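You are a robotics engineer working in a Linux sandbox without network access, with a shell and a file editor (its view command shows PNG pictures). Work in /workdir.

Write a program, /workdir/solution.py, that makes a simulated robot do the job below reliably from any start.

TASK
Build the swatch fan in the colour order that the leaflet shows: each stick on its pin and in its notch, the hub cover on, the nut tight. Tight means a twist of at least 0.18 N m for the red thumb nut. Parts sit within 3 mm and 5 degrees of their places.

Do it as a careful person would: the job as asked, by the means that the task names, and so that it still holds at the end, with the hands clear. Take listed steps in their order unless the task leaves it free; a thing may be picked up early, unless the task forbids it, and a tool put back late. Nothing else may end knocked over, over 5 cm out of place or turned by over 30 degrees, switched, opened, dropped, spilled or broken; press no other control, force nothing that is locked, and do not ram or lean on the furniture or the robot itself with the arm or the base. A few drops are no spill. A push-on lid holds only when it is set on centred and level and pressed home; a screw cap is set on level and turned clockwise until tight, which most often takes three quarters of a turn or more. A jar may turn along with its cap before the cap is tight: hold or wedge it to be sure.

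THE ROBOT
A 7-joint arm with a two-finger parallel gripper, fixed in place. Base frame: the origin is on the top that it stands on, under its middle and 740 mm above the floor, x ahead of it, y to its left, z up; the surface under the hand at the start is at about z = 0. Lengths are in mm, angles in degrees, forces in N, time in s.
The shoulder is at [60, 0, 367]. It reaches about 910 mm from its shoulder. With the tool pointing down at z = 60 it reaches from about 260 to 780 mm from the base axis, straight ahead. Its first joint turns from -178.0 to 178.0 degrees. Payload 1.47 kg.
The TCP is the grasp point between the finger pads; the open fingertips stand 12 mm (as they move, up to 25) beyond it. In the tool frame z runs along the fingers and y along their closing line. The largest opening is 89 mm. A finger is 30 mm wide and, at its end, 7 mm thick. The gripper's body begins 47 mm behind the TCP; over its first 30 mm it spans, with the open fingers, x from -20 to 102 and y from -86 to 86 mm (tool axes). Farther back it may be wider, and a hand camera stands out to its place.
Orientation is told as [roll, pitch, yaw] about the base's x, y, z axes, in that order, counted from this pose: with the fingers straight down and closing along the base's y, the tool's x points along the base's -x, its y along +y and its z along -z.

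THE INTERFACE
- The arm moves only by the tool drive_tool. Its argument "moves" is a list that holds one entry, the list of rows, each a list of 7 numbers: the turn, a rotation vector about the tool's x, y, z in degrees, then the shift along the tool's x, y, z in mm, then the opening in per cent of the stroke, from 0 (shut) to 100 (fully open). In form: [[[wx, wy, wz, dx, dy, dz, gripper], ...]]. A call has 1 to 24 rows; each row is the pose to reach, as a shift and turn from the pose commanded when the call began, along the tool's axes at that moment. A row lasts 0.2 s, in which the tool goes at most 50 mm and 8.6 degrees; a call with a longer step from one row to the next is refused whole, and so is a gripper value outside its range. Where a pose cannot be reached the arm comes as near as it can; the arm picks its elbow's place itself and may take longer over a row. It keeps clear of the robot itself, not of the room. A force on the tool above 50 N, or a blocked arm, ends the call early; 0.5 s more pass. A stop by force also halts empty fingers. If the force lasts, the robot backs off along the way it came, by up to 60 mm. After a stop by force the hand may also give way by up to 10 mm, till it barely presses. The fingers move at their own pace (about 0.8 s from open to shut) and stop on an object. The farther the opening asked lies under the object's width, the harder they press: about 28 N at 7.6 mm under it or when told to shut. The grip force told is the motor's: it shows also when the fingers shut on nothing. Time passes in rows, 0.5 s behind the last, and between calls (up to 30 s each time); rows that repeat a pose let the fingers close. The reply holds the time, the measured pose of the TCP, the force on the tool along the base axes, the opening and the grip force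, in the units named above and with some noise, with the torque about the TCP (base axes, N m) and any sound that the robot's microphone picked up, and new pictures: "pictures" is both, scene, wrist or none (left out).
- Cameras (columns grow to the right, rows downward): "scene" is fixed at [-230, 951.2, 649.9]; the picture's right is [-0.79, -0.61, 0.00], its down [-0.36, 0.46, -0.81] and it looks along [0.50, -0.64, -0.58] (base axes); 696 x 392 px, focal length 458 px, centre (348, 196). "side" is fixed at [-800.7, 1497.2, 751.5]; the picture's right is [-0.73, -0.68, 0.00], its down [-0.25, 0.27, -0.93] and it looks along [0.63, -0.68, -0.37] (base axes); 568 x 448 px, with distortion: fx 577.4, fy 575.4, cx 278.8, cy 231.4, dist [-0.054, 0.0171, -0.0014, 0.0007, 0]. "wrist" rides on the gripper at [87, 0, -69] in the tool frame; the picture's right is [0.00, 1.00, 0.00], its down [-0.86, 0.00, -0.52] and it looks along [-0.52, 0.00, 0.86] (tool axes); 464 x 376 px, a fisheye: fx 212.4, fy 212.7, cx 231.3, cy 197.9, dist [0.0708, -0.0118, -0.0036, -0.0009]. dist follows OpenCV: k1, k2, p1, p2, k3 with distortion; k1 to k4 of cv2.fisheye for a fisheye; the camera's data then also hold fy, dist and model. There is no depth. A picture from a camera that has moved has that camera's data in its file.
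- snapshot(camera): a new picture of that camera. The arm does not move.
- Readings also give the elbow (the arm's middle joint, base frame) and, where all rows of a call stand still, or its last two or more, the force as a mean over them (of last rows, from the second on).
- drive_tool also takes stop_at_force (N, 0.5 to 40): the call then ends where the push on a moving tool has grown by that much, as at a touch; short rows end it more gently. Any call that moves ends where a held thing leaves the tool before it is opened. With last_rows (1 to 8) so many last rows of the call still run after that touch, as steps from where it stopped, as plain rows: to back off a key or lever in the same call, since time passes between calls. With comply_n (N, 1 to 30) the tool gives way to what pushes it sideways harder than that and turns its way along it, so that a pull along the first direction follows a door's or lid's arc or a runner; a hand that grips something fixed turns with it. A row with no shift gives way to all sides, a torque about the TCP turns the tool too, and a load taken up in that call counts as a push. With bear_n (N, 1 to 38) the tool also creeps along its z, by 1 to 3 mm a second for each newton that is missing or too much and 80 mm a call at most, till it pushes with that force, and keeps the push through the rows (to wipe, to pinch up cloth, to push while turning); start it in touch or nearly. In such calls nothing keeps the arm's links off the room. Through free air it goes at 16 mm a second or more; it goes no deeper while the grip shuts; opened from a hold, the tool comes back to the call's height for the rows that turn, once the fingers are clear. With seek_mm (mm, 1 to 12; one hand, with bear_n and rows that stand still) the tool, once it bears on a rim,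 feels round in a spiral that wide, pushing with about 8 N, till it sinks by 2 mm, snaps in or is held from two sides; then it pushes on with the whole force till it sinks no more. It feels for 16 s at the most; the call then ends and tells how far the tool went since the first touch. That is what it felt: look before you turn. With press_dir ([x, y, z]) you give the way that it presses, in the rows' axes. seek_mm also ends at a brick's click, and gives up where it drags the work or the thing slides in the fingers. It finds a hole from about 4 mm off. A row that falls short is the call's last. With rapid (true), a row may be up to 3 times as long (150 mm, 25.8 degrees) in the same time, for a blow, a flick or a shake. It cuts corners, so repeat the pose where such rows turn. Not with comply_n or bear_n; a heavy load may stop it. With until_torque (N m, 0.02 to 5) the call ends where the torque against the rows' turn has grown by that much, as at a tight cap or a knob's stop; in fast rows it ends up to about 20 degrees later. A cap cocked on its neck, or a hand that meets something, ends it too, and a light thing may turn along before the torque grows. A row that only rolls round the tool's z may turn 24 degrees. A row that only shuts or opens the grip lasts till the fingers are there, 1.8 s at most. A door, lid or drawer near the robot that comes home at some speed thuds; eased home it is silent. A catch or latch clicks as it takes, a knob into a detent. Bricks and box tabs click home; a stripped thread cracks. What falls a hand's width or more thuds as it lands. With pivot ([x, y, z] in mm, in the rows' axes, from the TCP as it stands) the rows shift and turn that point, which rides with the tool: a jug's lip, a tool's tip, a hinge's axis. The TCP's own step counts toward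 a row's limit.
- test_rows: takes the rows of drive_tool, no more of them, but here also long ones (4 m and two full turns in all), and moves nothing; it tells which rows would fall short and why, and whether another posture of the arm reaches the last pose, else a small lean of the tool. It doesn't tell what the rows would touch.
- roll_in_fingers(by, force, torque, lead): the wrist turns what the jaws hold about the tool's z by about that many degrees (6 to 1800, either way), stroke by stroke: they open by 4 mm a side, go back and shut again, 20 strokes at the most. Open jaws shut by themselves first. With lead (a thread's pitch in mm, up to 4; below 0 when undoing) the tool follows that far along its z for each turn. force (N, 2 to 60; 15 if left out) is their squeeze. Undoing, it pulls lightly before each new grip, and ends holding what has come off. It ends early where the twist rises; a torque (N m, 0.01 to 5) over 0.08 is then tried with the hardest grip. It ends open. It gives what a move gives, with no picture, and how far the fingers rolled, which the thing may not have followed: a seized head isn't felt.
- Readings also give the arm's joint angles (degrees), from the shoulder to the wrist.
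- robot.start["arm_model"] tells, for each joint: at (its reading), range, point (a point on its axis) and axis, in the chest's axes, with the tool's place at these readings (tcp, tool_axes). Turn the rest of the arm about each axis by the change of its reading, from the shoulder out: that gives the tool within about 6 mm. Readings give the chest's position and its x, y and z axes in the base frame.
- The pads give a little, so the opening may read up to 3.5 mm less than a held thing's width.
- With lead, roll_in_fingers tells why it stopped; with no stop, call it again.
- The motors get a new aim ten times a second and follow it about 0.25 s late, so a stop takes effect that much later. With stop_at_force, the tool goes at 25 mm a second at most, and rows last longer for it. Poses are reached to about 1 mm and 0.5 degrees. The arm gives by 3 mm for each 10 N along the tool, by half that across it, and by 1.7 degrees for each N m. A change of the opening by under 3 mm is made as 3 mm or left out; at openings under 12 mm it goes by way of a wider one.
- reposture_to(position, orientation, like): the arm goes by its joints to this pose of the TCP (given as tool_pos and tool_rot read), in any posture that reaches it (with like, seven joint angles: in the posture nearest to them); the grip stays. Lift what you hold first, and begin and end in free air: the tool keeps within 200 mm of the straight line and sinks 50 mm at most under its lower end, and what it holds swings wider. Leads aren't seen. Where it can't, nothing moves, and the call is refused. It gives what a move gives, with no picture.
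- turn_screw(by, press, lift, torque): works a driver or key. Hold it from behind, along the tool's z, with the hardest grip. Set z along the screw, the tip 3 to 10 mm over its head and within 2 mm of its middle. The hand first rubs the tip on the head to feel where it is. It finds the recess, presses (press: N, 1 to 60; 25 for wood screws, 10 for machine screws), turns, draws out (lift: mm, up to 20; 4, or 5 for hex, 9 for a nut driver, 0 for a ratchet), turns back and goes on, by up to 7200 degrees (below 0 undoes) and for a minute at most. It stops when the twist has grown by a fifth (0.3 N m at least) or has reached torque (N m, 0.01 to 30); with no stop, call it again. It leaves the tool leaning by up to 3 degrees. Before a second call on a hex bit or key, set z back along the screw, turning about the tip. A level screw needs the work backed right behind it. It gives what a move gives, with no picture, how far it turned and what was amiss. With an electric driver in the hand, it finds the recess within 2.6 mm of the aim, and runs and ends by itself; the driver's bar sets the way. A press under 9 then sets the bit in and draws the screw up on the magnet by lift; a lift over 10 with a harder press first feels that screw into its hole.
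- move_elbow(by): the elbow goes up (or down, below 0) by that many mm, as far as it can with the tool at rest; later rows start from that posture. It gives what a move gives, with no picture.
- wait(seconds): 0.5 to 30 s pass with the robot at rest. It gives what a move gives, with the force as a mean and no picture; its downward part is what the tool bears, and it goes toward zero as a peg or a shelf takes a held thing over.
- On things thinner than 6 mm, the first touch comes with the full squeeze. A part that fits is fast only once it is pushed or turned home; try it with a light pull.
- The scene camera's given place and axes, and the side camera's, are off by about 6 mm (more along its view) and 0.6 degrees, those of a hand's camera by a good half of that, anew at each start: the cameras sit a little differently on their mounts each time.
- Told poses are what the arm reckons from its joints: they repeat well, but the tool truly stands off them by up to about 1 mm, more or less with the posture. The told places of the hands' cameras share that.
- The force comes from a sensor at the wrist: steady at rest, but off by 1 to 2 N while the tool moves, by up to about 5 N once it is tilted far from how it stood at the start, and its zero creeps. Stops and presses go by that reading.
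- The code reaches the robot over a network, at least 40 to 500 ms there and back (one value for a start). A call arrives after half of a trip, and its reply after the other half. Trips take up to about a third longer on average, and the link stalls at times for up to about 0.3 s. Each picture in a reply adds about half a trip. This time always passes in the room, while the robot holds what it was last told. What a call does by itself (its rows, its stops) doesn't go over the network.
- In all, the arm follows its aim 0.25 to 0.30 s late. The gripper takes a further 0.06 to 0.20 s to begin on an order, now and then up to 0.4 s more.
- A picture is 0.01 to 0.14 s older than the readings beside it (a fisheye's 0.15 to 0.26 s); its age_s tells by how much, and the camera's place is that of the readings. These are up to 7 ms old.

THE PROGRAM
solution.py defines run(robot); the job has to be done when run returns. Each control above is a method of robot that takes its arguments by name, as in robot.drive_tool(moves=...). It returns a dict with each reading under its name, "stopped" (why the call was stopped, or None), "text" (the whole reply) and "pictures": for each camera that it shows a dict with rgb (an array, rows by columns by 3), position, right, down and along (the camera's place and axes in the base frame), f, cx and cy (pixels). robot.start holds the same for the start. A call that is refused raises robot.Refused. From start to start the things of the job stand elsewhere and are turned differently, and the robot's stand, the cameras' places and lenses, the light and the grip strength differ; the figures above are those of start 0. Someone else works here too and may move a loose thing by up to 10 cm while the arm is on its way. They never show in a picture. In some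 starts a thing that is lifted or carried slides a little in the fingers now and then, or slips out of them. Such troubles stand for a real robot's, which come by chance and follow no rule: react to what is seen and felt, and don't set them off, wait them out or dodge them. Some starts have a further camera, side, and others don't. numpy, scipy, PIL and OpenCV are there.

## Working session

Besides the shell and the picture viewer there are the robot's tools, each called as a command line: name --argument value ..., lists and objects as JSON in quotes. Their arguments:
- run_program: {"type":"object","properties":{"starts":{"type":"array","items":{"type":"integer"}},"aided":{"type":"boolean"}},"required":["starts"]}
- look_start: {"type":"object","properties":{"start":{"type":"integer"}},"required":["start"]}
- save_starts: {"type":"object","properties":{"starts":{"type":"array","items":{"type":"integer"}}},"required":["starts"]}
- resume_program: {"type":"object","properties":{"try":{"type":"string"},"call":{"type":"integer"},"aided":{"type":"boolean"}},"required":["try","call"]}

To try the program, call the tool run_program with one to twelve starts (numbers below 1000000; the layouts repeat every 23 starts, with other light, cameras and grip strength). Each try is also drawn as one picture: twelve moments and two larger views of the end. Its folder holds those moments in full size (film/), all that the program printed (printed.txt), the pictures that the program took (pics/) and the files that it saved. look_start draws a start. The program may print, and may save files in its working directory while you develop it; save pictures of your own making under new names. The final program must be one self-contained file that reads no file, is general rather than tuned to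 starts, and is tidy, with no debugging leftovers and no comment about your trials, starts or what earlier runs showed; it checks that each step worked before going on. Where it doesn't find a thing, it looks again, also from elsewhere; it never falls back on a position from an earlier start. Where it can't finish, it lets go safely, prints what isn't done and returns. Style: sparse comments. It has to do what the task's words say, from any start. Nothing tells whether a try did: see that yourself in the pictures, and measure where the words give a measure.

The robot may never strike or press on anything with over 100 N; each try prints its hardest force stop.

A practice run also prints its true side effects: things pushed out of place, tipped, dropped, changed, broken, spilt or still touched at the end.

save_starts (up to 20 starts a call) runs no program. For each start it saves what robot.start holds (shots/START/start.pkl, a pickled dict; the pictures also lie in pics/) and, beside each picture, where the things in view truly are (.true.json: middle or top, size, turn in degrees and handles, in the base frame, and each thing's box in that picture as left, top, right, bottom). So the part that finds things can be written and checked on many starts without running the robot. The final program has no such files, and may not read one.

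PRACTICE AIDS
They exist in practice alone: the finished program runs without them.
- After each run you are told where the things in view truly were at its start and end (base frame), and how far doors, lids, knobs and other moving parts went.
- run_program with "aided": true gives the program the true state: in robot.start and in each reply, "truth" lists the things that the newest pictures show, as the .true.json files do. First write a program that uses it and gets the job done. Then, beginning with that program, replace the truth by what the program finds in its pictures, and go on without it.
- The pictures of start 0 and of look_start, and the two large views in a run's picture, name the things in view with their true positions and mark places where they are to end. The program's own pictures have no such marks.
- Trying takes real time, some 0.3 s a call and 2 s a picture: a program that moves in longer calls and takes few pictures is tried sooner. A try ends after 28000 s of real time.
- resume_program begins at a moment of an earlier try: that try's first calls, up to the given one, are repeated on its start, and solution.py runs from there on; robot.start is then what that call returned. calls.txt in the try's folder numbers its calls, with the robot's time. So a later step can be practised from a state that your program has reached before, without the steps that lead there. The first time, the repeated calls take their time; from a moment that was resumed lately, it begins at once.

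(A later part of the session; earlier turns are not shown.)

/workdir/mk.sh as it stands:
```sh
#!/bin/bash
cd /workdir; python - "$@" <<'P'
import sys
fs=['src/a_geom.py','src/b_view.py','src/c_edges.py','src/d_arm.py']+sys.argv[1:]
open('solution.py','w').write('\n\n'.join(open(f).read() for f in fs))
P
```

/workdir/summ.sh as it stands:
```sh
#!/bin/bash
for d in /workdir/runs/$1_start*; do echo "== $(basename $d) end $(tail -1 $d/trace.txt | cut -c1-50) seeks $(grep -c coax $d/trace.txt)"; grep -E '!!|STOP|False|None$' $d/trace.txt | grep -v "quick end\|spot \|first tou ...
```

run_program --starts '[104,22,108,116,117,118,119,120]'

```text
start 104: the program ran to its end; ended at 747 s after 326 calls; force stops 0; side effects: none; picture: runs/032_start104/film.png
truly, at the start (base frame, mm): swatch stand middle [231.0, 359.0, 27.0], turned -85.0 degrees; blue swatch stick middle [335.0, 691.0, 17.0], turned 3.0 degrees; red swatch stick middle [336.0, 657.0, 17.0], turned 3.0 degrees; black swatch stick middle [338.0, 624.0, 17.0], turned 3.0 degrees; yellow swatch stick middle [340.0, 590.0, 17.0], turned 3.0 degrees; pink swatch stick middle [341.0, 556.0, 17.0], turned 3.0 degrees; hub cover middle [220.0, 618.0, 12.0], turned -87.0 degrees; green swatch stick middle [337.0, 145.0, 17.0], turned -10.0 degrees; brown swatch stick middle [331.0, 112.0, 17.0], turned -10.0 degrees; orange swatch stick middle [325.0, 78.0, 17.0], turned -10.0 degrees; purple swatch stick middle [319.0, 45.0, 17.0], turned -10.0 degrees; teal swatch stick middle [312.0, 11.0, 17.0], turned -10.0 degrees; red thumb nut middle [238.0, 143.0, 11.0], turned -5.0 degrees; white swatch tray middle [295.0, 621.0, 9.0], turned -87.0 degrees
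truly, at the end (base frame, mm): swatch stand middle [231.0, 357.0, 27.0], turned -84.0 degrees; blue swatch stick middle [298.0, 348.0, 25.0], turned -3.0 degrees; red swatch stick middle [202.0, 454.0, 25.0], turned 87.0 degrees; black swatch stick middle [222.0, 256.0, 25.0], turned -76.0 degrees; yellow swatch stick middle [260.0, 432.0, 25.0], turned 51.0 degrees; pink swatch stick middle [275.0, 290.0, 25.0], turned -39.0 degrees; hub cover middle [197.0, 353.0, 34.0], turned 4.0 degrees; green swatch stick middle [281.0, 408.0, 25.0], turned 33.0 degrees; brown swatch stick middle [252.0, 268.0, 25.0], turned -57.0 degrees; orange swatch stick middle [233.0, 447.0, 25.0], turned 68.0 degrees; purple swatch stick middle [291.0, 316.0, 25.0], turned -21.0 degrees; teal swatch stick middle [294.0, 380.0, 25.0], turned 15.0 degrees; red thumb nut middle [196.0, 353.0, 49.0], turned 5.0 degrees; grey swatch tray middle [282.0, 86.0, 9.0], turned -100.0 degrees; white swatch tray middle [295.0, 622.0, 9.0], turned -87.0 degrees; swatch fan leaflet middle [575.0, 215.0, 133.0], turned -91.0 degrees
!! t=142.1 install: the red stick is not in its seat
!! t=170.9 install: the red stick is not in its seat
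The fan is built and the nut is tight.

start 22: the program ran to its end; ended at 688 s after 290 calls; force stops 0; side effects: none; picture: runs/032_start22/film.png
truly, at the start (base frame, mm): swatch stand middle [235.0, 407.0, 27.0], turned -97.0 degrees; blue swatch stick middle [334.0, 734.0, 17.0], turned -2.0 degrees; red swatch stick middle [332.0, 700.0, 17.0], turned -2.0 degrees; black swatch stick middle [331.0, 666.0, 17.0], turned -2.0 degrees; yellow swatch stick middle [330.0, 632.0, 17.0], turned -2.0 degrees; pink swatch stick middle [329.0, 598.0, 17.0], turned -2.0 degrees; hub cover middle [213.0, 670.0, 12.0], turned -92.0 degrees; green swatch stick middle [332.0, 200.0, 17.0], turned 5.0 degrees; brown swatch stick middle [334.0, 166.0, 17.0], turned 5.0 degrees; orange swatch stick middle [337.0, 132.0, 17.0], turned 5.0 degrees; purple swatch stick middle [340.0, 98.0, 17.0], turned 5.0 degrees; teal swatch stick middle [343.0, 65.0, 17.0], turned 5.0 degrees; red thumb nut middle [239.0, 198.0, 11.0], turned 23.0 degrees
truly, at the end (base frame, mm): swatch stand middle [233.0, 402.0, 27.0], turned -97.0 degrees; blue swatch stick middle [296.0, 378.0, 25.0], turned -16.0 degrees; red swatch stick middle [227.0, 504.0, 25.0], turned 74.0 degrees; black swatch stick middle [202.0, 306.0, 25.0], turned -88.0 degrees; yellow swatch stick middle [279.0, 469.0, 25.0], turned 38.0 degrees; pink swatch stick middle [262.0, 327.0, 25.0], turned -52.0 degrees; hub cover middle [199.0, 407.0, 34.0], turned -16.0 degrees; green swatch stick middle [294.0, 441.0, 25.0], turned 20.0 degrees; brown swatch stick middle [234.0, 311.0, 25.0], turned -70.0 degrees; orange swatch stick middle [255.0, 491.0, 25.0], turned 56.0 degrees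; purple swatch stick middle [283.0, 350.0, 25.0], turned -34.0 degrees; teal swatch stick middle [300.0, 410.0, 25.0], turned 2.0 degrees; red thumb nut middle [199.0, 406.0, 49.0], turned -18.0 degrees; white swatch tray middle [288.0, 667.0, 9.0], turned -92.0 degrees; grey swatch tray middle [294.0, 129.0, 9.0], turned -85.0 degrees; swatch fan leaflet middle [565.0, 320.0, 133.0], turned -90.0 degrees
truly, parts that move: pink mailer right inner wall turns from 90 (shut) to 0 (open) degrees: 0 at the start, 0 to 0 on the way, 0 at the end; pink mailer right outer wall turns from 90 (shut) to 0 (open) degrees: -0 at the start, -0 to -0 on the way, -0 at the end
The fan is built and the nut is tight.

start 108: the program ran to its end; ended at 657 s after 300 calls; force stops 0; side effects: none; picture: runs/032_start108/film.png
truly, at the start (base frame, mm): swatch stand middle [226.0, 401.0, 27.0], turned -86.0 degrees; blue swatch stick middle [311.0, 738.0, 17.0], turned 8.0 degrees; red swatch stick middle [316.0, 705.0, 17.0], turned 8.0 degrees; black swatch stick middle [320.0, 671.0, 17.0], turned 8.0 degrees; yellow swatch stick middle [325.0, 637.0, 17.0], turned 8.0 degrees; pink swatch stick middle [329.0, 604.0, 17.0], turned 8.0 degrees; hub cover middle [203.0, 656.0, 12.0], turned -82.0 degrees; green swatch stick middle [332.0, 213.0, 17.0], turned 1.0 degrees; brown swatch stick middle [333.0, 179.0, 17.0], turned 1.0 degrees; orange swatch stick middle [333.0, 145.0, 17.0], turned 1.0 degrees; purple swatch stick middle [334.0, 111.0, 17.0], turned 1.0 degrees; teal swatch stick middle [334.0, 77.0, 17.0], turned 1.0 degrees; red thumb nut middle [204.0, 100.0, 11.0], turned 86.0 degrees; white swatch tray middle [277.0, 665.0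, 9.0], turned -82.0 degrees
truly, at the end (base frame, mm): swatch stand middle [226.0, 401.0, 27.0], turned -85.0 degrees; blue swatch stick middle [293.0, 391.0, 25.0], turned -4.0 degrees; red swatch stick middle [199.0, 499.0, 25.0], turned 86.0 degrees; black swatch stick middle [216.0, 299.0, 25.0], turned -76.0 degrees; yellow swatch stick middle [257.0, 475.0, 25.0], turned 50.0 degrees; pink swatch stick middle [269.0, 332.0, 25.0], turned -40.0 degrees; hub cover middle [192.0, 398.0, 34.0], turned 5.0 degrees; green swatch stick middle [278.0, 451.0, 25.0], turned 32.0 degrees; brown swatch stick middle [245.0, 312.0, 25.0], turned -58.0 degrees; orange swatch stick middle [230.0, 492.0, 25.0], turned 68.0 degrees; purple swatch stick middle [286.0, 359.0, 25.0], turned -23.0 degrees; teal swatch stick middle [290.0, 422.0, 25.0], turned 14.0 degrees; red thumb nut middle [192.0, 398.0, 49.0], turned 107.0 degrees; grey swatch tray middle [290.0, 144.0, 9.0], turned -89.0 degrees; white swatch tray middle [277.0, 666.0, 9.0], turned -82.0 degrees; swatch fan leaflet middle [559.0, 247.0, 133.0], turned -88.0 degrees
truly, parts that move: pink mailer front wall turns from 90 (shut) to 0 (open) degrees: 0 at the start, 0 to 0 on the way, 0 at the end
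The fan is built and the nut is tight.

start 116: the program ran to its end; ended at 672 s after 298 calls; force stops 0; side effects: none; picture: runs/032_start116/film.png
truly, at the start (base frame, mm): swatch stand middle [216.0, 356.0, 27.0], turned -176.0 degrees; blue swatch stick middle [330.0, 672.0, 17.0], turned -1.0 degrees; red swatch stick middle [329.0, 638.0, 17.0], turned -1.0 degrees; black swatch stick middle [329.0, 604.0, 17.0], turned -1.0 degrees; yellow swatch stick middle [328.0, 570.0, 17.0], turned -1.0 degrees; pink swatch stick middle [328.0, 536.0, 17.0], turned -1.0 degrees; hub cover middle [210.0, 605.0, 12.0], turned -91.0 degrees; green swatch stick middle [327.0, 145.0, 17.0], turned 2.0 degrees; brown swatch stick middle [328.0, 112.0, 17.0], turned 2.0 degrees; orange swatch stick middle [329.0, 78.0, 17.0], turned 2.0 degrees; purple swatch stick middle [330.0, 44.0, 17.0], turned 2.0 degrees; teal swatch stick middle [331.0, 10.0, 17.0], turned 2.0 degrees; red thumb nut middle [319.0, 207.0, 7.0], turned 154.0 degrees
truly, at the end (base frame, mm): swatch stand middle [215.0, 357.0, 27.0], turned -175.0 degrees; blue swatch stick middle [205.0, 290.0, 25.0], turned -95.0 degrees; red swatch stick middle [314.0, 383.0, 25.0], turned -4.0 degrees; black swatch stick middle [115.0, 367.0, 25.0], turned -166.0 degrees; yellow swatch stick middle [290.0, 326.0, 25.0], turned -40.0 degrees; pink swatch stick middle [147.0, 314.0, 25.0], turned -130.0 degrees; hub cover middle [213.0, 392.0, 34.0], turned -92.0 degrees; green swatch stick middle [266.0, 305.0, 25.0], turned -58.0 degrees; brown swatch stick middle [127.0, 337.0, 25.0], turned -148.0 degrees; orange swatch stick middle [307.0, 352.0, 25.0], turned -22.0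 degrees; purple swatch stick middle [174.0, 297.0, 25.0], turned -112.0 degrees; teal swatch stick middle [237.0, 293.0, 25.0], turned -76.0 degrees; red thumb nut middle [213.0, 391.0, 49.0], turned 166.0 degrees; white swatch tray middle [285.0, 605.0, 9.0], turned -91.0 degrees; grey swatch tray middle [285.0, 76.0, 9.0], turned -88.0 degrees; swatch fan leaflet middle [576.0, 212.0, 133.0], turned -90.0 degrees
The fan is built and the nut is tight.

start 117: the program ran to its end; ended at 687 s after 300 calls; force stops 0; side effects: none; picture: runs/032_start117/film.png
truly, at the start (base frame, mm): swatch stand middle [472.0, -136.0, 27.0], turned 51.0 degrees; blue swatch stick middle [262.0, 164.0, 17.0], turned 58.0 degrees; red swatch stick middle [291.0, 146.0, 17.0], turned 58.0 degrees; black swatch stick middle [319.0, 128.0, 17.0], turned 58.0 degrees; yellow swatch stick middle [348.0, 110.0, 17.0], turned 58.0 degrees; pink swatch stick middle [377.0, 92.0, 17.0], turned 58.0 degrees; hub cover middle [257.0, 28.0, 12.0], turned -32.0 degrees; green swatch stick middle [651.0, -202.0, 17.0], turned 48.0 degrees; brown swatch stick middle [677.0, -225.0, 17.0], turned 48.0 degrees; orange swatch stick middle [702.0, -247.0, 17.0], turned 48.0 degrees; purple swatch stick middle [727.0, -270.0, 17.0], turned 48.0 degrees; teal swatch stick middle [753.0, -292.0, 17.0], turned 48.0 degrees; red thumb nut middle [667.0, -338.0, 11.0], turned -134.0 degrees; e-file charging dock plug middle [493.0, 373.0, 70.0], turned 135.0 degrees; pink staff t-shirt middle [239.0, 374.0, 49.0], its own corners (two of the hem, then the upper outer ends) [[323.0, 466.0, 13.0], [229.0, 369.0, 5.0], [258.0, 499.0, 5.0], [335.0, 384.0, 5.0]], the middle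 of its top edge [121.0, 299.0, 6.0], 12% lying open; white swatch tray middle [297.0, 91.0, 9.0], turned -32.0 degrees
truly, at the end (base frame, mm): swatch stand middle [470.0, -135.0, 27.0], turned 51.0 degrees; blue swatch stick middle [429.0, -82.0, 25.0], turned 132.0 degrees; red swatch stick middle [421.0, -225.0, 25.0], turned -138.0 degrees; black swatch stick middle [547.0, -70.0, 25.0], turned 60.0 degrees; yellow swatch stick middle [396.0, -168.0, 25.0], turned -174.0 degrees; pink swatch stick middle [486.0, -56.0, 25.0], turned 96.0 degrees; hub cover middle [497.0, -157.0, 34.0], turned 103.0 degrees; green swatch stick middle [398.0, -135.0, 25.0], turned 167.0 degrees; brown swatch stick middle [518.0, -58.0, 25.0], turned 78.0 degrees; orange swatch stick middle [404.0, -198.0, 25.0], turned -156.0 degrees; purple swatch stick middle [456.0, -64.0, 25.0], turned 114.0 degrees; teal swatch stick middle [409.0, -107.0, 25.0], turned 150.0 degrees; red thumb nut middle [496.0, -157.0, 49.0], turned 12.0 degrees; grey swatch tray middle [673.0, -279.0, 9.0], turned -42.0 degrees; swatch fan leaflet middle [811.0, -5.0, 133.0], turned -49.0 degrees; white swatch tray middle [296.0, 91.0, 9.0], turned -32.0 degrees
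!! t=97.9 note: a part has slipped out of the fingers
The fan is built and the nut is tight.

start 118: the program ran to its end; ended at 750 s after 308 calls; force stops 0; side effects: none; picture: runs/032_start118/film.png
truly, at the start (base frame, mm): swatch stand middle [404.0, -199.0, 27.0], turned 70.0 degrees; blue swatch stick middle [742.0, -341.0, 17.0], turned -90.0 degrees; red swatch stick middle [708.0, -341.0, 17.0], turned -90.0 degrees; black swatch stick middle [674.0, -341.0, 17.0], turned -90.0 degrees; yellow swatch stick middle [640.0, -341.0, 17.0], turned -90.0 degrees; pink swatch stick middle [606.0, -340.0, 17.0], turned -90.0 degrees; hub cover middle [674.0, -222.0, 12.0], turned 180.0 degrees; green swatch stick middle [209.0, -325.0, 17.0], turned -95.0 degrees; brown swatch stick middle [175.0, -322.0, 17.0], turned -95.0 degrees; orange swatch stick middle [141.0, -319.0, 17.0], turned -95.0 degrees; purple swatch stick middle [107.0, -316.0, 17.0], turned -95.0 degrees; teal swatch stick middle [73.0, -313.0, 17.0], turned -95.0 degrees; red thumb nut middle [167.0, -226.0, 11.0], turned -113.0 degrees; grey swatch tray middle [145.0, -276.0, 9.0], turned 175.0 degrees; swatch fan leaflet middle [334.0, -529.0, 133.0], turned 179.0 degrees
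truly, at the end (base frame, mm): swatch stand middle [404.0, -199.0, 27.0], turned 70.0 degrees; blue swatch stick middle [348.0, -163.0, 25.0], turned 151.0 degrees; red swatch stick middle [388.0, -300.0, 25.0], turned -119.0 degrees; black swatch stick middle [456.0, -111.0, 25.0], turned 79.0 degrees; yellow swatch stick middle [345.0, -254.0, 25.0], turned -155.0 degrees; pink swatch stick middle [394.0, -119.0, 25.0], turned 115.0 degrees; hub cover middle [438.0, -211.0, 34.0], turned 159.0 degrees; green swatch stick middle [336.0, -224.0, 25.0], turned -173.0 degrees; brown swatch stick middle [424.0, -110.0, 25.0], turned 97.0 degrees; orange swatch stick middle [363.0, -281.0, 25.0], turned -137.0 degrees; purple swatch stick middle [367.0, -137.0, 25.0], turned 133.0 degrees; teal swatch stick middle [337.0, -192.0, 25.0], turned 169.0 degrees; red thumb nut middle [437.0, -211.0, 49.0], turned -90.0 degrees; white swatch tray middle [674.0, -297.0, 9.0], turned 180.0 degrees; swatch fan leaflet middle [334.0, -529.0, 133.0], turned 179.0 degrees; grey swatch tray middle [144.0, -276.0, 9.0], turned 175.0 degrees
The fan is built and the nut is tight.

start 119: the program ran to its end; ended at 690 s after 294 calls; force stops 0; side effects: none; picture: runs/032_start119/film.png
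truly, at the start (base frame, mm): swatch stand middle [272.0, 373.0, 27.0], turned 1.0 degrees; blue swatch stick middle [317.0, 731.0, 17.0], turned -3.0 degrees; red swatch stick middle [315.0, 697.0, 17.0], turned -3.0 degrees; black swatch stick middle [314.0, 663.0, 17.0], turned -3.0 degrees; yellow swatch stick middle [312.0, 629.0, 17.0], turned -3.0 degrees; pink swatch stick middle [311.0, 595.0, 17.0], turned -3.0 degrees; hub cover middle [196.0, 668.0, 12.0], turned -93.0 degrees; green swatch stick middle [320.0, 191.0, 17.0], turned 7.0 degrees; brown swatch stick middle [324.0, 157.0, 17.0], turned 7.0 degrees; orange swatch stick middle [328.0, 123.0, 17.0], turned 7.0 degrees; purple swatch stick middle [331.0, 89.0, 17.0], turned 7.0 degrees; teal swatch stick middle [335.0, 55.0, 17.0], turned 7.0 degrees; red thumb nut middle [242.0, 59.0, 11.0], turned 4.0 degrees; swatch fan leaflet middle [542.0, 185.0, 133.0], turned -91.0 degrees; grey swatch tray middle [284.0, 118.0, 9.0], turned -83.0 degrees
truly, at the end (base frame, mm): swatch stand middle [273.0, 371.0, 27.0], turned 1.0 degrees; blue swatch stick middle [287.0, 437.0, 25.0], turned 83.0 degrees; red swatch stick middle [173.0, 350.0, 25.0], turned 172.0 degrees; black swatch stick middle [374.0, 355.0, 25.0], turned 11.0 degrees; yellow swatch stick middle [200.0, 407.0, 25.0], turned 136.0 degrees; pink swatch stick middle [343.0, 411.0, 25.0], turned 47.0 degrees; hub cover middle [274.0, 337.0, 34.0], turned 81.0 degrees; green swatch stick middle [225.0, 426.0, 25.0], turned 118.0 degrees; brown swatch stick middle [363.0, 386.0, 25.0], turned 29.0 degrees; orange swatch stick middle [182.0, 381.0, 25.0], turned 154.0 degrees; purple swatch stick middle [317.0, 428.0, 25.0],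 turned 65.0 degrees; teal swatch stick middle [255.0, 436.0, 25.0], turned 100.0 degrees; red thumb nut middle [274.0, 337.0, 49.0], turned 19.0 degrees; grey swatch tray middle [284.0, 118.0, 9.0], turned -83.0 degrees; swatch fan leaflet middle [542.0, 185.0, 133.0], turned -91.0 degrees; white swatch tray middle [271.0, 666.0, 9.0], turned -92.0 degrees
The fan is built and the nut is tight.

start 120: the program ran to its end; ended at 705 s after 297 calls; force stops 0; side effects: none; picture: runs/032_start120/film.png
truly, at the start (base frame, mm): swatch stand middle [256.0, 405.0, 27.0], turned 26.0 degrees; blue swatch stick middle [328.0, 732.0, 17.0], turned -2.0 degrees; red swatch stick middle [327.0, 698.0, 17.0], turned -2.0 degrees; black swatch stick middle [326.0, 664.0, 17.0], turned -2.0 degrees; yellow swatch stick middle [324.0, 630.0, 17.0], turned -2.0 degrees; pink swatch stick middle [323.0, 596.0, 17.0], turned -2.0 degrees; hub cover middle [207.0, 669.0, 12.0], turned -92.0 degrees; green swatch stick middle [339.0, 212.0, 17.0], turned -2.0 degrees; brown swatch stick middle [338.0, 178.0, 17.0], turned -2.0 degrees; orange swatch stick middle [337.0, 144.0, 17.0], turned -2.0 degrees; purple swatch stick middle [335.0, 110.0, 17.0], turned -2.0 degrees; teal swatch stick middle [334.0, 76.0, 17.0], turned -2.0 degrees; red thumb nut middle [244.0, 177.0, 11.0], turned -101.0 degrees; grey swatch tray middle [293.0, 146.0, 9.0], turned -92.0 degrees; swatch fan leaflet middle [570.0, 335.0, 133.0], turned -90.0 degrees; white swatch tray middle [282.0, 666.0, 9.0], turned -92.0 degrees
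truly, at the end (base frame, mm): swatch stand middle [256.0, 404.0, 27.0], turned 26.0 degrees; blue swatch stick middle [241.0, 470.0, 25.0], turned 107.0 degrees; red swatch stick middle [174.0, 343.0, 25.0], turned -163.0 degrees; black swatch stick middle [354.0, 431.0, 25.0], turned 35.0 degrees; yellow swatch stick middle [175.0, 406.0, 25.0], turned 161.0 degrees; pink swatch stick middle [304.0, 469.0, 25.0], turned 71.0 degrees; hub cover middle [271.0, 374.0, 34.0], turned 106.0 degrees; green swatch stick middle [190.0, 434.0, 25.0], turned 143.0 degrees; brown swatch stick middle [332.0, 455.0, 25.0], turned 53.0 degrees; orange swatch stick middle [170.0, 375.0, 25.0], turned 179.0 degrees; purple swatch stick middle [273.0, 475.0, 25.0], turned 89.0 degrees; teal swatch stick middle [213.0, 457.0, 25.0], turned 125.0 degrees; red thumb nut middle [271.0, 373.0, 49.0], turned -99.0 degrees; grey swatch tray middle [293.0, 146.0, 9.0], turned -92.0 degrees; swatch fan leaflet middle [570.0, 335.0, 133.0], turned -90.0 degrees; white swatch tray middle [282.0, 666.0, 9.0], turned -92.0 degrees
The fan is built and the nut is tight.
```

```bash
cd /workdir; ls runs/032_start104; ./summ.sh 032 150 10 | head -70; cat runs/032_start104/printed.txt | head
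```

```text
calls.txt
film
film.png
log.pkl
pics
printed.txt
solution.py
state_black_stick.pkl
state_blue_stick.pkl
state_brown_stick.pkl
state_green_stick.pkl
state_hub_cover.pkl
state_orange_stick.pkl
state_pink_stick.pkl
state_purple_stick.pkl
state_red_stick.pkl
state_survey.pkl
state_teal_stick.pkl
state_thumb_nut.pkl
state_tight.pkl
state_yellow_stick.pkl
trace.txt
== 032_start104 end  745.0 c326 p90 tighten ===== tight seeks 4
 139.9 c49 p18 sits red stick False
 142.1 c51 p19 sits red stick False
 142.1 c51 p19 !! install Trouble the red stick is not in its seat [201.9, 461.7, 78.6, 0.1, 0.2, 88.2] [73.5, 28.8, -0.6, 125.1, 1.1, 26.3, 163.8] []
 168.8 c69 p24 sits red stick False
 170.9 c71 p25 sits red stick False
 170.9 c71 p25 !! install Trouble the red stick is not in its seat [202.9, 462.3, 79.0, 0.2, 0.3, 87.9] [73.6, 28.8, -0.7, 124.9, 1.3, 26.5, 163.8] []
 647.7 c317 p89 note STOP  F=[0.2, -0.6, -0.4] M=[0.09, 0.02, 0.0] fingers rolled: 1080.0 | strokes: 7
 711.8 c318 p89 note STOP  F=[0.6, -0.3, -0.5] M=[0.05, 0.07, 0.01] fingers rolled: 1000.0 | strokes: 7
 735.0 c319 p89 note STOP the twist at the wrist rose to the torque asked for F=[0.3, -0.4, -0.5] M=[0.06, 0.04, 0.0] fingers rolled: 83.0 | strokes: 
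== 032_start108 end  654.6 c300 p77 tighten ===== tight seeks 3
 535.3 c272 p76 note STOP  F=[0.1, 0.3, 0.1] M=[-0.04, 0.01, 0.0] fingers rolled: 1080.0 | strokes: 7
 597.4 c273 p76 note STOP  F=[0.3, 0.5, -0.1] M=[-0.06, 0.03, -0.01] fingers rolled: 1000.0 | strokes: 7
 619.9 c274 p76 note STOP the twist at the wrist rose to the torque asked for F=[0.0, 0.2, 0.0] M=[-0.03, -0.02, -0.01] fingers rolled: 85.0 | strokes
== 032_start116 end  670.1 c298 p77 tighten ===== tight seeks 2
 548.6 c270 p76 note STOP  F=[-0.4, 0.2, -0.3] M=[-0.03, -0.06, 0.01] fingers rolled: 1080.0 | strokes: 7
 613.3 c271 p76 note STOP  F=[-0.3, 0.2, -0.4] M=[-0.02, -0.06, -0.01] fingers rolled: 1000.0 | strokes: 7
 636.2 c272 p76 note STOP the twist at the wrist rose to the torque asked for F=[-0.1, 0.2, -0.4] M=[-0.03, -0.03, -0.01] fingers rolled: 83.0 | strok
== 032_start117 end  683.7 c298 p80 tighten ===== tight seeks 3
  97.9 c37 p15 !! note Trouble a part has slipped out of the fingers [494.3, -129.3, 109.3, 4.3, -1.7, -147.8] [-18.7, 19.1, 1.9, 135.4, 0.0, 22.2, -4
 582.8 c284 p79 note STOP  F=[-0.4, 0.1, -0.3] M=[-0.02, -0.07, -0.01] fingers rolled: 1080.0 | strokes: 7
 645.5 c285 p79 note STOP  F=[-0.2, 0.5, -0.5] M=[-0.07, -0.04, -0.01] fingers rolled: 1010.0 | strokes: 7
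 667.7 c286 p79 note STOP the twist at the wrist rose to the torque asked for F=[-0.2, 0.5, -0.5] M=[-0.08, -0.04, -0.02] fingers rolled: 63.0 | strok
== 032_start118 end  747.2 c308 p79 tighten ===== tight seeks 3
 623.5 c280 p78 note STOP  F=[0.5, -0.1, -0.1] M=[0.02, 0.07, 0.0] fingers rolled: 1080.0 | strokes: 7
 686.0 c281 p78 note STOP  F=[0.6, -0.2, -0.4] M=[0.03, 0.08, 0.0] fingers rolled: 1010.0 | strokes: 7
 708.8 c282 p78 note STOP the twist at the wrist rose to the torque asked for F=[0.4, -0.2, -0.2] M=[0.02, 0.05, 0.0] fingers rolled: 84.0 | strokes: 
== 032_start119 end  687.7 c294 p76 tighten ===== tight seeks 2
 575.1 c271 p75 note STOP  F=[0.1, 0.3, 0.1] M=[-0.05, 0.01, -0.02] fingers rolled: 1080.0 | strokes: 7
 638.4 c272 p75 note STOP  F=[-0.2, 0.3, -0.2] M=[-0.06, -0.04, 0.0] fingers rolled: 1000.0 | strokes: 7
 661.3 c273 p75 note STOP the twist at the wrist rose to the torque asked for F=[-0.1, 0.4, -0.2] M=[-0.06, -0.02, 0.0] fingers rolled: 62.0 | strokes
== 032_start120 end  703.0 c297 p76 tighten ===== tight seeks 2
 583.1 c269 p75 note STOP  F=[-0.3, 0.3, 0.2] M=[-0.03, -0.03, 0.01] fingers rolled: 1080.0 | strokes: 7
 646.0 c270 p75 note STOP  F=[-0.3, 0.2, 0.3] M=[-0.01, -0.03, 0.01] fingers rolled: 1000.0 | strokes: 7
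 669.0 c271 p75 note STOP the twist at the wrist rose to the torque asked for F=[-0.5, 0.4, 0.5] M=[-0.05, -0.06, 0.02] fingers rolled: 84.0 | strokes
== 032_start22 end  686.5 c290 p77 tighten ===== tight seeks 7
 589.6 c279 p76 note STOP  F=[0.1, 0.4, -0.5] M=[-0.06, 0.02, 0.0] fingers rolled: 1080.0 | strokes: 7
 652.0 c280 p76 note STOP  F=[-0.4, 0.9, -0.4] M=[-0.13, -0.06, 0.0] fingers rolled: 1000.0 | strokes: 7
 674.7 c281 p76 note STOP the twist at the wrist rose to the torque asked for F=[-0.3, 0.5, -0.2] M=[-0.08, -0.04, 0.0] fingers rolled: 84.0 | strokes
!! t=142.1 install: the red stick is not in its seat
!! t=170.9 install: the red stick is not in its seat
The fan is built and the nut is tight.
```

```bash
cd /workdir; grep -n "survey" runs/032_start104/trace.txt | head -2; awk '/===== survey/{f=1} f{print; n++} n>75{exit}' runs/032_start104/trace.txt | cut -c1-150
```

```text
40:  89.8 c30 p13 survey ===== survey
  89.8 c30 p13 survey ===== survey
  93.3 c31 p13 travel [380.0, 660.0, 93.0] lean 2 [63, 79, 4, 30, -4, 69, -118]
  94.3 c32 p14 spot red stick [279.7, 655.3, 13.6, 0.3, 0.1, 2.7]
 101.3 c36 p15 grip 0 -> 10.7 G=28.3 F=[0.3, -0.5, -0.3]
 103.8 c38 p15 pick red stick held [-42.6, -0.1, -20.2, 0.5, -0.7, 0.2]
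 110.1 c39 p15 travel [197.0, 357.0, 108.0] lean 1 [70, 11, -1, 147, -1, 22, 164]
 111.2 c40 p16 fit size_up 0.90 [0.5, 0.7, 0.7, -0.0, -0.2, -0.2]
 111.2 c40 p16 spot_stand [196.7, 357.0, -0.2, 0.0, -0.1, -84.9] 0.87
 114.0 c42 p17 fit size_up 0.94 [-0.9, -0.5, 1.5, -0.0, 0.6, 0.0]
 114.0 c42 p17 spot_stand [196.9, 357.0, -0.5, 0.1, -0.0, -84.9] 1.00
 116.6 c44 p17 lower 4.3 F=[0.5, 0.1, 0.0]
 135.3 c46 p17 note STOP  F=[4.1, 1.7, 2.1] M=[-0.09, -0.05, -0.32] the tool went since the first touch: [-2.0, -2.1, -0.1]
 135.3 c46 p17 coax 4.3 -> 1.1 seek
 137.2 c47 p17 grip 17.0 -> 16.8 G=0.0 F=[-0.1, -0.1, -0.6]
 138.8 c48 p17 move SHORT [1.2, 3.5, 2.3, -0.4, 0.2, -1.0] [82.0, 28.0, -8.0, 130.0, 8.0, 23.0, 158.0]
 139.9 c49 p18 spot_stand [195.9, 355.1, -0.2, -0.0, -0.0, -84.3] 0.97
 139.9 c49 p18 fit sits 0.75 [1.6, 8.6, 0.6, -0.1, 0.5, -7.9]
 139.9 c49 p18 sits red stick False
 141.0 c50 p18 travel [202.0, 462.0, 79.0] lean 0 [74, 29, -1, 125, 1, 26, 164]
 142.1 c51 p19 spot_stand [196.1, 355.3, 0.0, -0.2, -0.1, -84.3] 0.92
 142.1 c51 p19 fit sits 0.86 [1.6, 8.8, -1.0, -0.1, -0.9, -8.1]
 142.1 c51 p19 sits red stick False
 142.1 c51 p19 !! install Trouble the red stick is not in its seat [201.9, 461.7, 78.6, 0.1, 0.2, 88.2] [73.5, 28.8, -0.6, 125.1, 1.1, 26.3, 163.8] []
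 143.6 c52 p19 recover done
 144.7 c53 p19 travel [204.0, 499.0, 92.0] lean 0 [74, 31, -1, 117, 1, 32, 164]
 145.8 c54 p20 spot red stick [189.7, 400.4, 15.0, 1.9, -3.2, 78.9]
 153.3 c58 p21 grip 0 -> 11.1 G=27.4 F=[0.3, -0.2, -0.5]
 155.8 c60 p21 pick red stick held [-42.5, -0.2, -20.6, -2.4, -0.9, 0.1]
 157.0 c61 p21 travel [196.0, 355.0, 108.0] lean 3 [68, 11, 1, 146, 5, 24, 158]
 158.1 c62 p22 fit size_up 0.77 [3.4, 1.3, -5.1, -0.3, -2.7, -1.2]
 158.1 c62 p22 spot_stand [196.3, 355.2, -0.2, 0.1, -0.0, -84.3] 0.86
 161.0 c64 p23 fit size_up 0.81 [0.2, 0.4, -0.4, -0.5, 0.1, -0.5]
 161.0 c64 p23 spot_stand [196.2, 355.4, -0.4, 0.1, 0.0, -84.2] 0.99
 164.7 c66 p23 lower -1.7 F=[-0.1, -0.3, -0.1]
 166.3 c67 p23 grip 17.0 -> 16.8 G=0.0 F=[-0.2, -0.2, -0.7]
 168.8 c69 p24 spot_stand [196.4, 355.4, -0.3, -0.0, 0.0, -84.3] 0.97
 168.8 c69 p24 fit sits 1.00 [-2.5, -1.2, 2.3, 0.0, 2.0, 1.3]
 168.8 c69 p24 sits red stick False
 169.9 c70 p24 travel [203.0, 463.0, 79.0] lean 0 [74, 29, -1, 125, 1, 26, 164]
 170.9 c71 p25 spot_stand [196.1, 355.3, 0.4, -0.2, -0.1, -84.3] 0.95
 170.9 c71 p25 fit sits 1.00 [-2.7, -1.5, 2.0, -0.0, 1.7, 1.5]
 170.9 c71 p25 sits red stick False
 170.9 c71 p25 !! install Trouble the red stick is not in its seat [202.9, 462.3, 79.0, 0.2, 0.3, 87.9] [73.6, 28.8, -0.7, 124.9, 1.3, 26.5, 163.8] []
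 175.1 c73 p25 travel [204.0, 356.0, 138.0] lean 0 [64, 6, 4, 147, -1, 27, 63]
 176.1 c74 p26 spot_stand [196.3, 354.6, -0.2, 0.1, 0.1, -84.3] 0.95
 176.1 c74 p26 inspect 0 seated
 176.1 c74 p26 recover done
 179.1 c75 p26 travel [206.0, 500.0, 92.0] lean 0 [76, 32, -2, 116, 2, 32, 164]
 180.1 c76 p27 spot red stick [200.0, 396.4, 25.3, -2.0, 1.9, 88.2]
 187.1 c80 p28 grip 0 -> 10.7 G=28.0 F=[0.2, 0.0, -0.6]
 189.6 c82 p28 pick red stick held [-42.3, 0.1, -18.3, -0.1, 2.8, -0.1]
 190.8 c83 p28 travel [197.0, 354.0, 108.0] lean 3 [68, 10, 0, 150, 3, 17, 159]
 191.9 c84 p29 fit size_up 0.96 [0.3, 0.2, -0.6, -0.0, -0.3, 0.0]
 191.9 c84 p29 spot_stand [196.3, 355.0, -0.3, 0.0, -0.1, -84.2] 0.85
 194.8 c86 p30 fit size_up 0.96 [-0.8, -0.0, 1.8, -0.2, 0.5, -0.3]
 194.8 c86 p30 spot_stand [196.3, 355.2, -0.3, 0.2, 0.0, -84.2] 0.99
 197.8 c88 p30 lower 1.3 F=[0.5, -0.3, -0.3]
 216.5 c90 p30 note STOP  F=[-0.1, 3.0, 4.0] M=[-0.17, 0.06, 0.49] the tool went since the first touch: [1.3, -1.5, 0.4]
 216.5 c90 p30 coax 1.3 -> 1.4 seek
 218.4 c91 p30 grip 17.0 -> 16.8 G=0.1 F=[0.3, 0.0, -0.3]
 219.8 c92 p30 move SHORT [3.3, -0.2, 2.2, -0.0, 0.0, 0.7] [79.0, 26.0, -6.0, 135.0, 12.0, 15.0, 158.0]
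 220.9 c93 p31 spot_stand [196.9, 354.3, -0.2, 0.1, -0.0, -84.5] 0.99
 220.9 c93 p31 fit sits 1.00 [0.1, 0.3, -0.1, 0.0, -0.1, -1.0]
 220.9 c93 p31 sits red stick True
 223.4 c95 p31 install ===== red stick
 230.3 c96 p31 travel [367.0, 72.0, 92.0] lean 0 [8, 6, 4, 160, -2, 14, -156]
 231.3 c97 p32 spot orange stick [269.1, 89.0, 13.8, -0.1, 0.3, -10.2]
 238.3 c101 p33 grip 0 -> 10.7 G=27.8 F=[0.2, -0.3, -0.5]
 240.8 c103 p33 pick orange stick held [-42.9, -0.0, -19.9, 0.2, -0.4, 0.0]
 242.7 c104 p33 travel [197.0, 355.0, 108.0] lean 0 [65, 11, 4, 148, -3, 22, -163]
 243.8 c105 p34 fit size_up 1.00 [-0.2, 0.4, 0.7, -0.1, 0.1, -0.1]
 243.8 c105 p34 spot_stand [196.6, 354.2, 0.4, 0.2, 0.1, -84.3] 0.83
 246.6 c107 p35 fit size_up 1.00 [-0.1, 0.3, 0.7, 0.0, 0.3, 0.0]
 246.6 c107 p35 spot_stand [196.9, 354.8, -0.4, 0.1, -0.0, -84.5] 1.00
 249.9 c109 p35 lower 0.8 F=[0.3, -0.4, -0.2]
 268.6 c111 p35 note STOP  F=[2.7, -2.9, 4.7] M=[-0.19, 0.15, 0.12] the tool went since the first touch: [-0.7, -0.9, -0.1]
```

```bash
cd /workdir; awk '/===== survey/{f=1} f{print; n++} n>40{exit}' runs/032_start117/trace.txt | cut -c1-190; sed -n 30,45p runs/032_start117/calls.txt | cut -c1-200
```

```text
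  79.7 c29 p13 survey ===== survey
  82.2 c30 p13 travel [311.0, 183.0, 91.0] lean 0 [35, 6, 0, 161, 0, 14, 158]
  83.3 c31 p14 spot red stick [259.7, 97.6, 13.1, -0.0, -0.5, 58.3]
  90.6 c35 p15 grip 0 -> 10.9 G=28.2 F=[0.0, -0.2, 0.0]
  93.3 c37 p15 pick red stick held [-42.7, -0.1, -21.5, -2.0, -2.6, 0.0]
  97.9 c37 p15 !! note Trouble a part has slipped out of the fingers [494.3, -129.3, 109.3, 4.3, -1.7, -147.8] [-18.7, 19.1, 1.9, 135.4, 0.0, 22.2, -49.1] []
  99.1 c38 p15 grip 0 -> 0.0 G=21.8 F=[-0.1, 0.1, -0.1]
 100.8 c39 p15 grip 17.0 -> 16.8 G=0.2 F=[-0.2, 0.2, -0.1]
 100.8 c39 p15 recover done
 101.8 c40 p15 travel [446.0, -159.0, 92.0] lean 0 [-23, 18, 1, 140, 0, 21, -55]
 102.8 c41 p16 spot red stick [537.8, -84.4, 23.4, -1.3, -0.5, -138.5]
 104.2 c42 p16 travel [462.0, -151.0, 92.0] lean 0 [-21, 20, 0, 137, 0, 23, -62]
 105.3 c43 p17 spot red stick [537.5, -84.9, 25.5, 0.2, -0.2, -138.6]
 110.7 c46 p18 move SHORT [0.3, 0.7, -5.6, 0.1, -0.0, -0.1] [-15.0, 30.0, 1.0, 129.0, -1.0, 20.0, -55.0]
 113.0 c48 p18 grip 0 -> 11.2 G=27.6 F=[0.0, -0.2, -0.1]
 115.5 c50 p18 pick red stick held [-43.0, 0.1, -26.1, 0.7, 0.7, -0.1]
 116.5 c51 p18 travel [499.0, -157.0, 108.0] lean 1 [-20, 22, 0, 128, -1, 30, -62]
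 117.6 c52 p19 fit size_up 0.96 [1.5, -0.2, -0.7, -0.0, -0.2, 0.2]
 117.6 c52 p19 spot_stand [498.3, -156.8, 0.1, -0.0, 0.0, 51.5] 0.88
 120.5 c54 p20 fit size_up 1.00 [-0.5, -0.2, 0.3, -0.2, 0.1, -0.0]
 120.5 c54 p20 spot_stand [498.2, -156.3, -0.3, 0.1, 0.2, 51.5] 1.00
 123.2 c56 p20 lower 2.0 F=[-0.5, 0.0, 0.0]
 130.8 c58 p20 note STOP stopped in row 2: it sank and bears again, or is held from two sides F=[0.1, -0.7, 0.1] M=[-0.01, -0.01, 0.04] the tool went since the first touch: [-0.4, 1.1, -2.2]
 130.8 c58 p20 coax 2.0 -> -0.5 seek
 132.2 c59 p20 grip 17.0 -> 17.3 G=0.1 F=[-0.1, 0.0, 0.0]
 134.9 c61 p21 spot_stand [498.2, -156.5, -0.2, 0.1, 0.1, 51.5] 1.00
 134.9 c61 p21 fit sits 0.94 [-0.2, 0.2, -0.4, 0.1, -0.2, -0.5]
 134.9 c61 p21 sits red stick True
 136.1 c62 p21 install ===== red stick
 140.5 c63 p21 travel [730.0, -213.0, 92.0] lean 0 [-16, 66, -3, 52, 3, 61, 113]
 141.6 c64 p22 spot orange stick [663.7, -288.7, 13.5, -0.3, -0.5, 48.4]
 148.6 c68 p23 grip 0 -> 10.9 G=27.6 F=[0.0, 0.1, -0.1]
 151.3 c70 p23 pick orange stick held [-42.9, -0.0, -20.1, -0.5, -0.6, 0.0]
 155.2 c71 p23 travel [498.0, -156.0, 108.0] lean 1 [-20, 22, 0, 130, 0, 27, -44]
 156.2 c72 p24 fit size_up 0.92 [0.4, -0.1, 0.4, -0.1, 0.1, -0.0]
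 156.2 c72 p24 spot_stand [498.3, -156.7, 0.4, 0.1, -0.0, 51.5] 0.92
 159.1 c74 p25 fit size_up 1.00 [-0.5, 0.5, -0.0, 0.1, 0.1, 0.1]
 159.1 c74 p25 spot_stand [498.2, -156.7, -0.5, 0.1, 0.2, 51.5] 1.00
 162.2 c76 p25 lower 0.2 F=[-0.8, 0.1, 0.9]
 163.7 c77 p25 grip 17.0 -> 16.3 G=0.1 F=[-1.7, 2.0, 0.0]
 166.4 c79 p26 spot_stand [498.2, -156.8, -0.2, 0.0, 0.1, 51.5] 0.99
30 83.3 s drive_tool
31 84.9 s drive_tool
32 85.9 s drive_tool
33 88.7 s drive_tool
34 90.6 s drive_tool
35 92.0 s drive_tool
36 93.3 s drive_tool
37 97.9 s reposture_to
38 99.1 s drive_tool
39 100.8 s drive_tool
40 101.8 s reposture_to
41 102.8 s drive_tool
42 104.2 s reposture_to
43 105.3 s drive_tool
44 106.8 s drive_tool
45 107.9 s drive_tool
```

View /workdir/runs/032_start117/film.png

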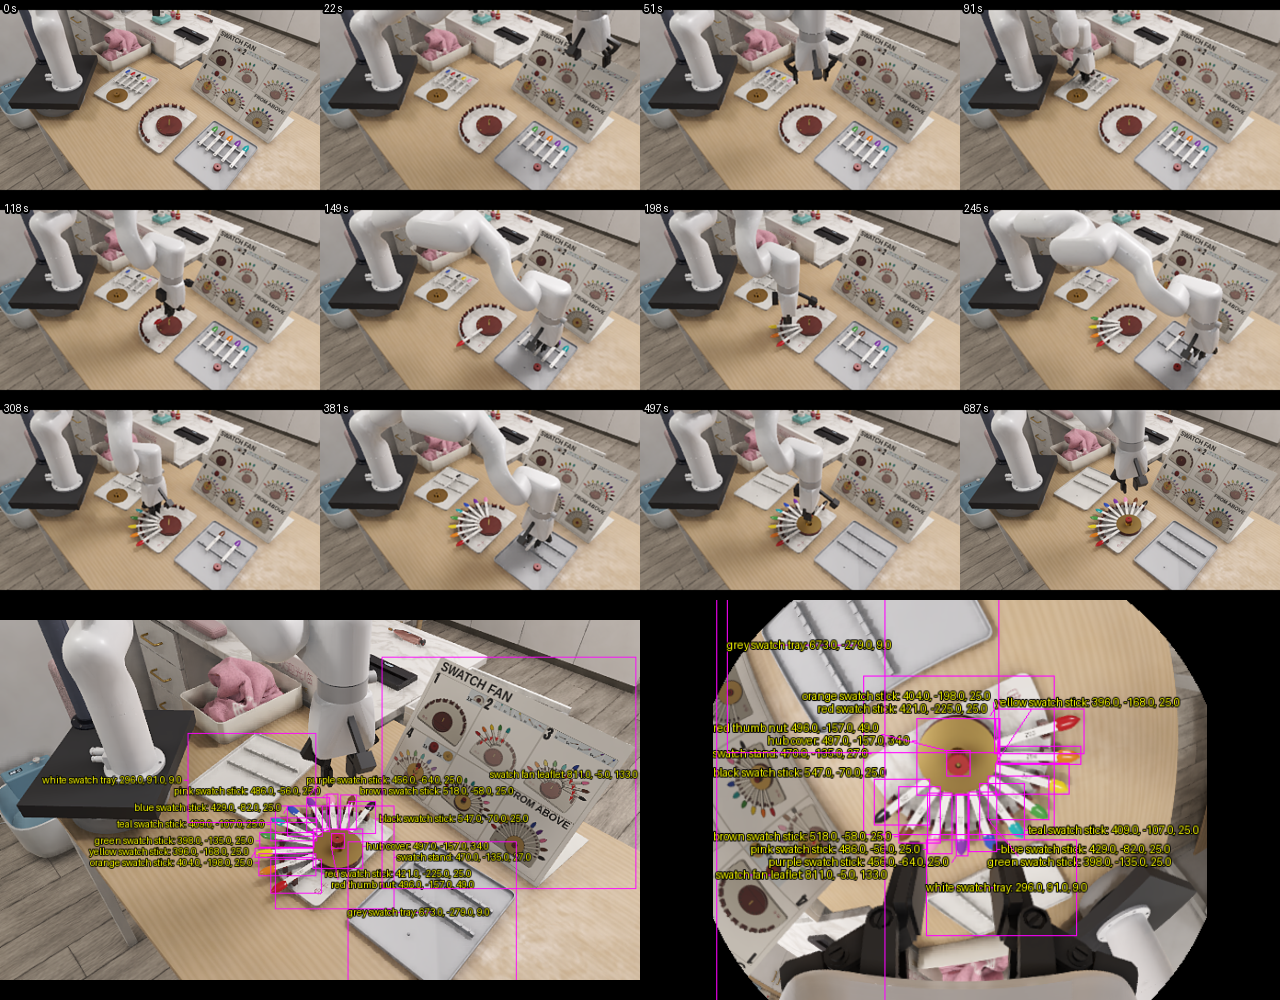

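```bash
cd /workdir; cp -r src src_v8; ./mk.sh src/e_job.py; cp solution.py good_v2.py; python - <<'P'
import ast,re,collections
s=open('solution.py').read(); t=ast.parse(s)
words=collections.Counter(re.findall(r'[A-Za-z_]\w*',s))
defs=set()
for n in ast.walk(t):
    if isinstance(n,(ast.FunctionDef,ast.ClassDef)): defs.add(n.name)
    if isinstance(n,ast.Name) and isinstance(n.ctx,ast.Store): defs.add(n.id)
    if isinstance(n,ast.Attribute) and isinstance(n.ctx,ast.Store): defs.add(n.attr)
    if isinstance(n,ast.alias): defs.add(n.asname or n.name)
print('once',[d for d in defs if words[d]==1])
for f in ast.walk(t):
    if isinstance(f,ast.FunctionDef):
        loads={n.id for n in ast.walk(f) if isinstance(n,ast.Name) and isinstance(n.ctx,ast.Load)}
        st={n.id for n in ast.walk(f) if isinstance(n,ast.Name) and isinstance(n.ctx,ast.Store)}|{a.arg for a in f.args.args}
        u=st-loads-{'_','self'}
        if u: print(f.name,u)
for i,l in enumerate(s.split('\n'),1):
    if len(l)>120: print(i,len(l),l.strip()[:150])
print(len(s.split('\n')))
P
grep -n -B1 -A3 "^# -----" solution.py | head -80
```

```text
once ['TRAY_RIM', 'run', 'HUB_RADIUS']
has_colour {'view', 'leeway', 'place'}
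348 133 (np.vstack([disc(40, HUB_TOP), 48 * heading(np.arange(190.0, 351.0, 20.0)) + HUB_TOP * Z]), BRASS if covered else WINE, 1.0),
350 131 (113 * heading(np.r_[free, free - 3, free + 3, SLOTS[[0, -1]] + (4.5, -4.5)]) + HUB_TOP * Z, WINE, 0.1 + 0.09 * len(free)),
532 122 return Edges(points[usable], uv + offset[:, None] * normal, normal, worth[best] > 0, self.groups[usable], lighter)
551 125 return np.concatenate([((v.project(apply(thing, e.points), c) - e.pixels) * e.normals).sum(1) - bloom * e.lighter
707 121 fingers = [box((-15, 15), (-y, y), (z,)) for y, z in ((half + 7, tip), (half + 16, tip - 25), (half + 26, tip - 48))]
791 128 yield [chain.solve(chain.nearest(at_height(m, height))) for m in (self.tool, goal) if m[2, 3] < height - 20] + [end]
795 125 floor = min(self.lowest(self.tool) - 12, self.lowest(goal) - 12, LEAFLET_TOP + 15 if self.leaflet is None else CARRY)
807 122 self.note(self.robot.reposture_to(position=goal[:3, 3].tolist(), orientation=turn.tolist(), like=joints.tolist()))
1124 132 points.append(apply(tray, np.vstack([frame(TRAY_LONG - 4, TRAY_WIDE - 4, 0, 60), line((-4, -82, 0), (-4, 82, 0), 40)])))
1136 124 if all(arm.is_clear(m, 20, part.release) for m in poses) and all(arm.chain.solve(m) is not None for m in poses):
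1279 129 if all(arm.is_clear(m, 20) and arm.chain.solve(m) is not None for m in (self.aim(seat), lifted(self.aim(seat), 40))):
1364 125 if not arm.move(hand_at(apply(self.stand, (BOSS_TOP + 7 + fingertip(nut.width)) * Z), yaw), pace=3, stop_at_force=3):
1501
49-
50:# ---------------------------------------------------------------- geometry
51-
52-def wrap(angle):
53-    return (angle + 180.0) % 360.0 - 180.0
--
147-
148:# ---------------------------------------------------------------- pictures
149-
150-def tone(rgb):
151-    """Red-green, yellow-blue and lightness; a cast or a change of exposure only shifts them."""
--
261-
262:# ---------------------------------------------------------------- finding things roughly
263-
264-class Pattern:
265-    """A thing as coloured spots: (points, colour, weight) each.
--
468-
469:# ---------------------------------------------------------------- measuring things by their edges
470-
471-BRIGHTER, DARKER, LESS_BLUE, ANY = np.ones(3) / 3 ** 0.5, -np.ones(3) / 3 ** 0.5, -Z, np.zeros(3)
472-HIDDEN, BLOOM = np.nan, 0.4
--
617-
618:# ---------------------------------------------------------------- the arm
619-
620-def unwound(tool, joints, limit):
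621-    """The tool's pose, turned so that the last of these joints comes within the limit."""
--
828-
829:# ---------------------------------------------------------------- the parts
830-
831-class Part:
832-    """A loose thing: how it looks, how it is held, and where it was last seen."""
--
930-
931:# ---------------------------------------------------------------- the job
932-
933-class Job:
934-    def __init__(self, robot):
```

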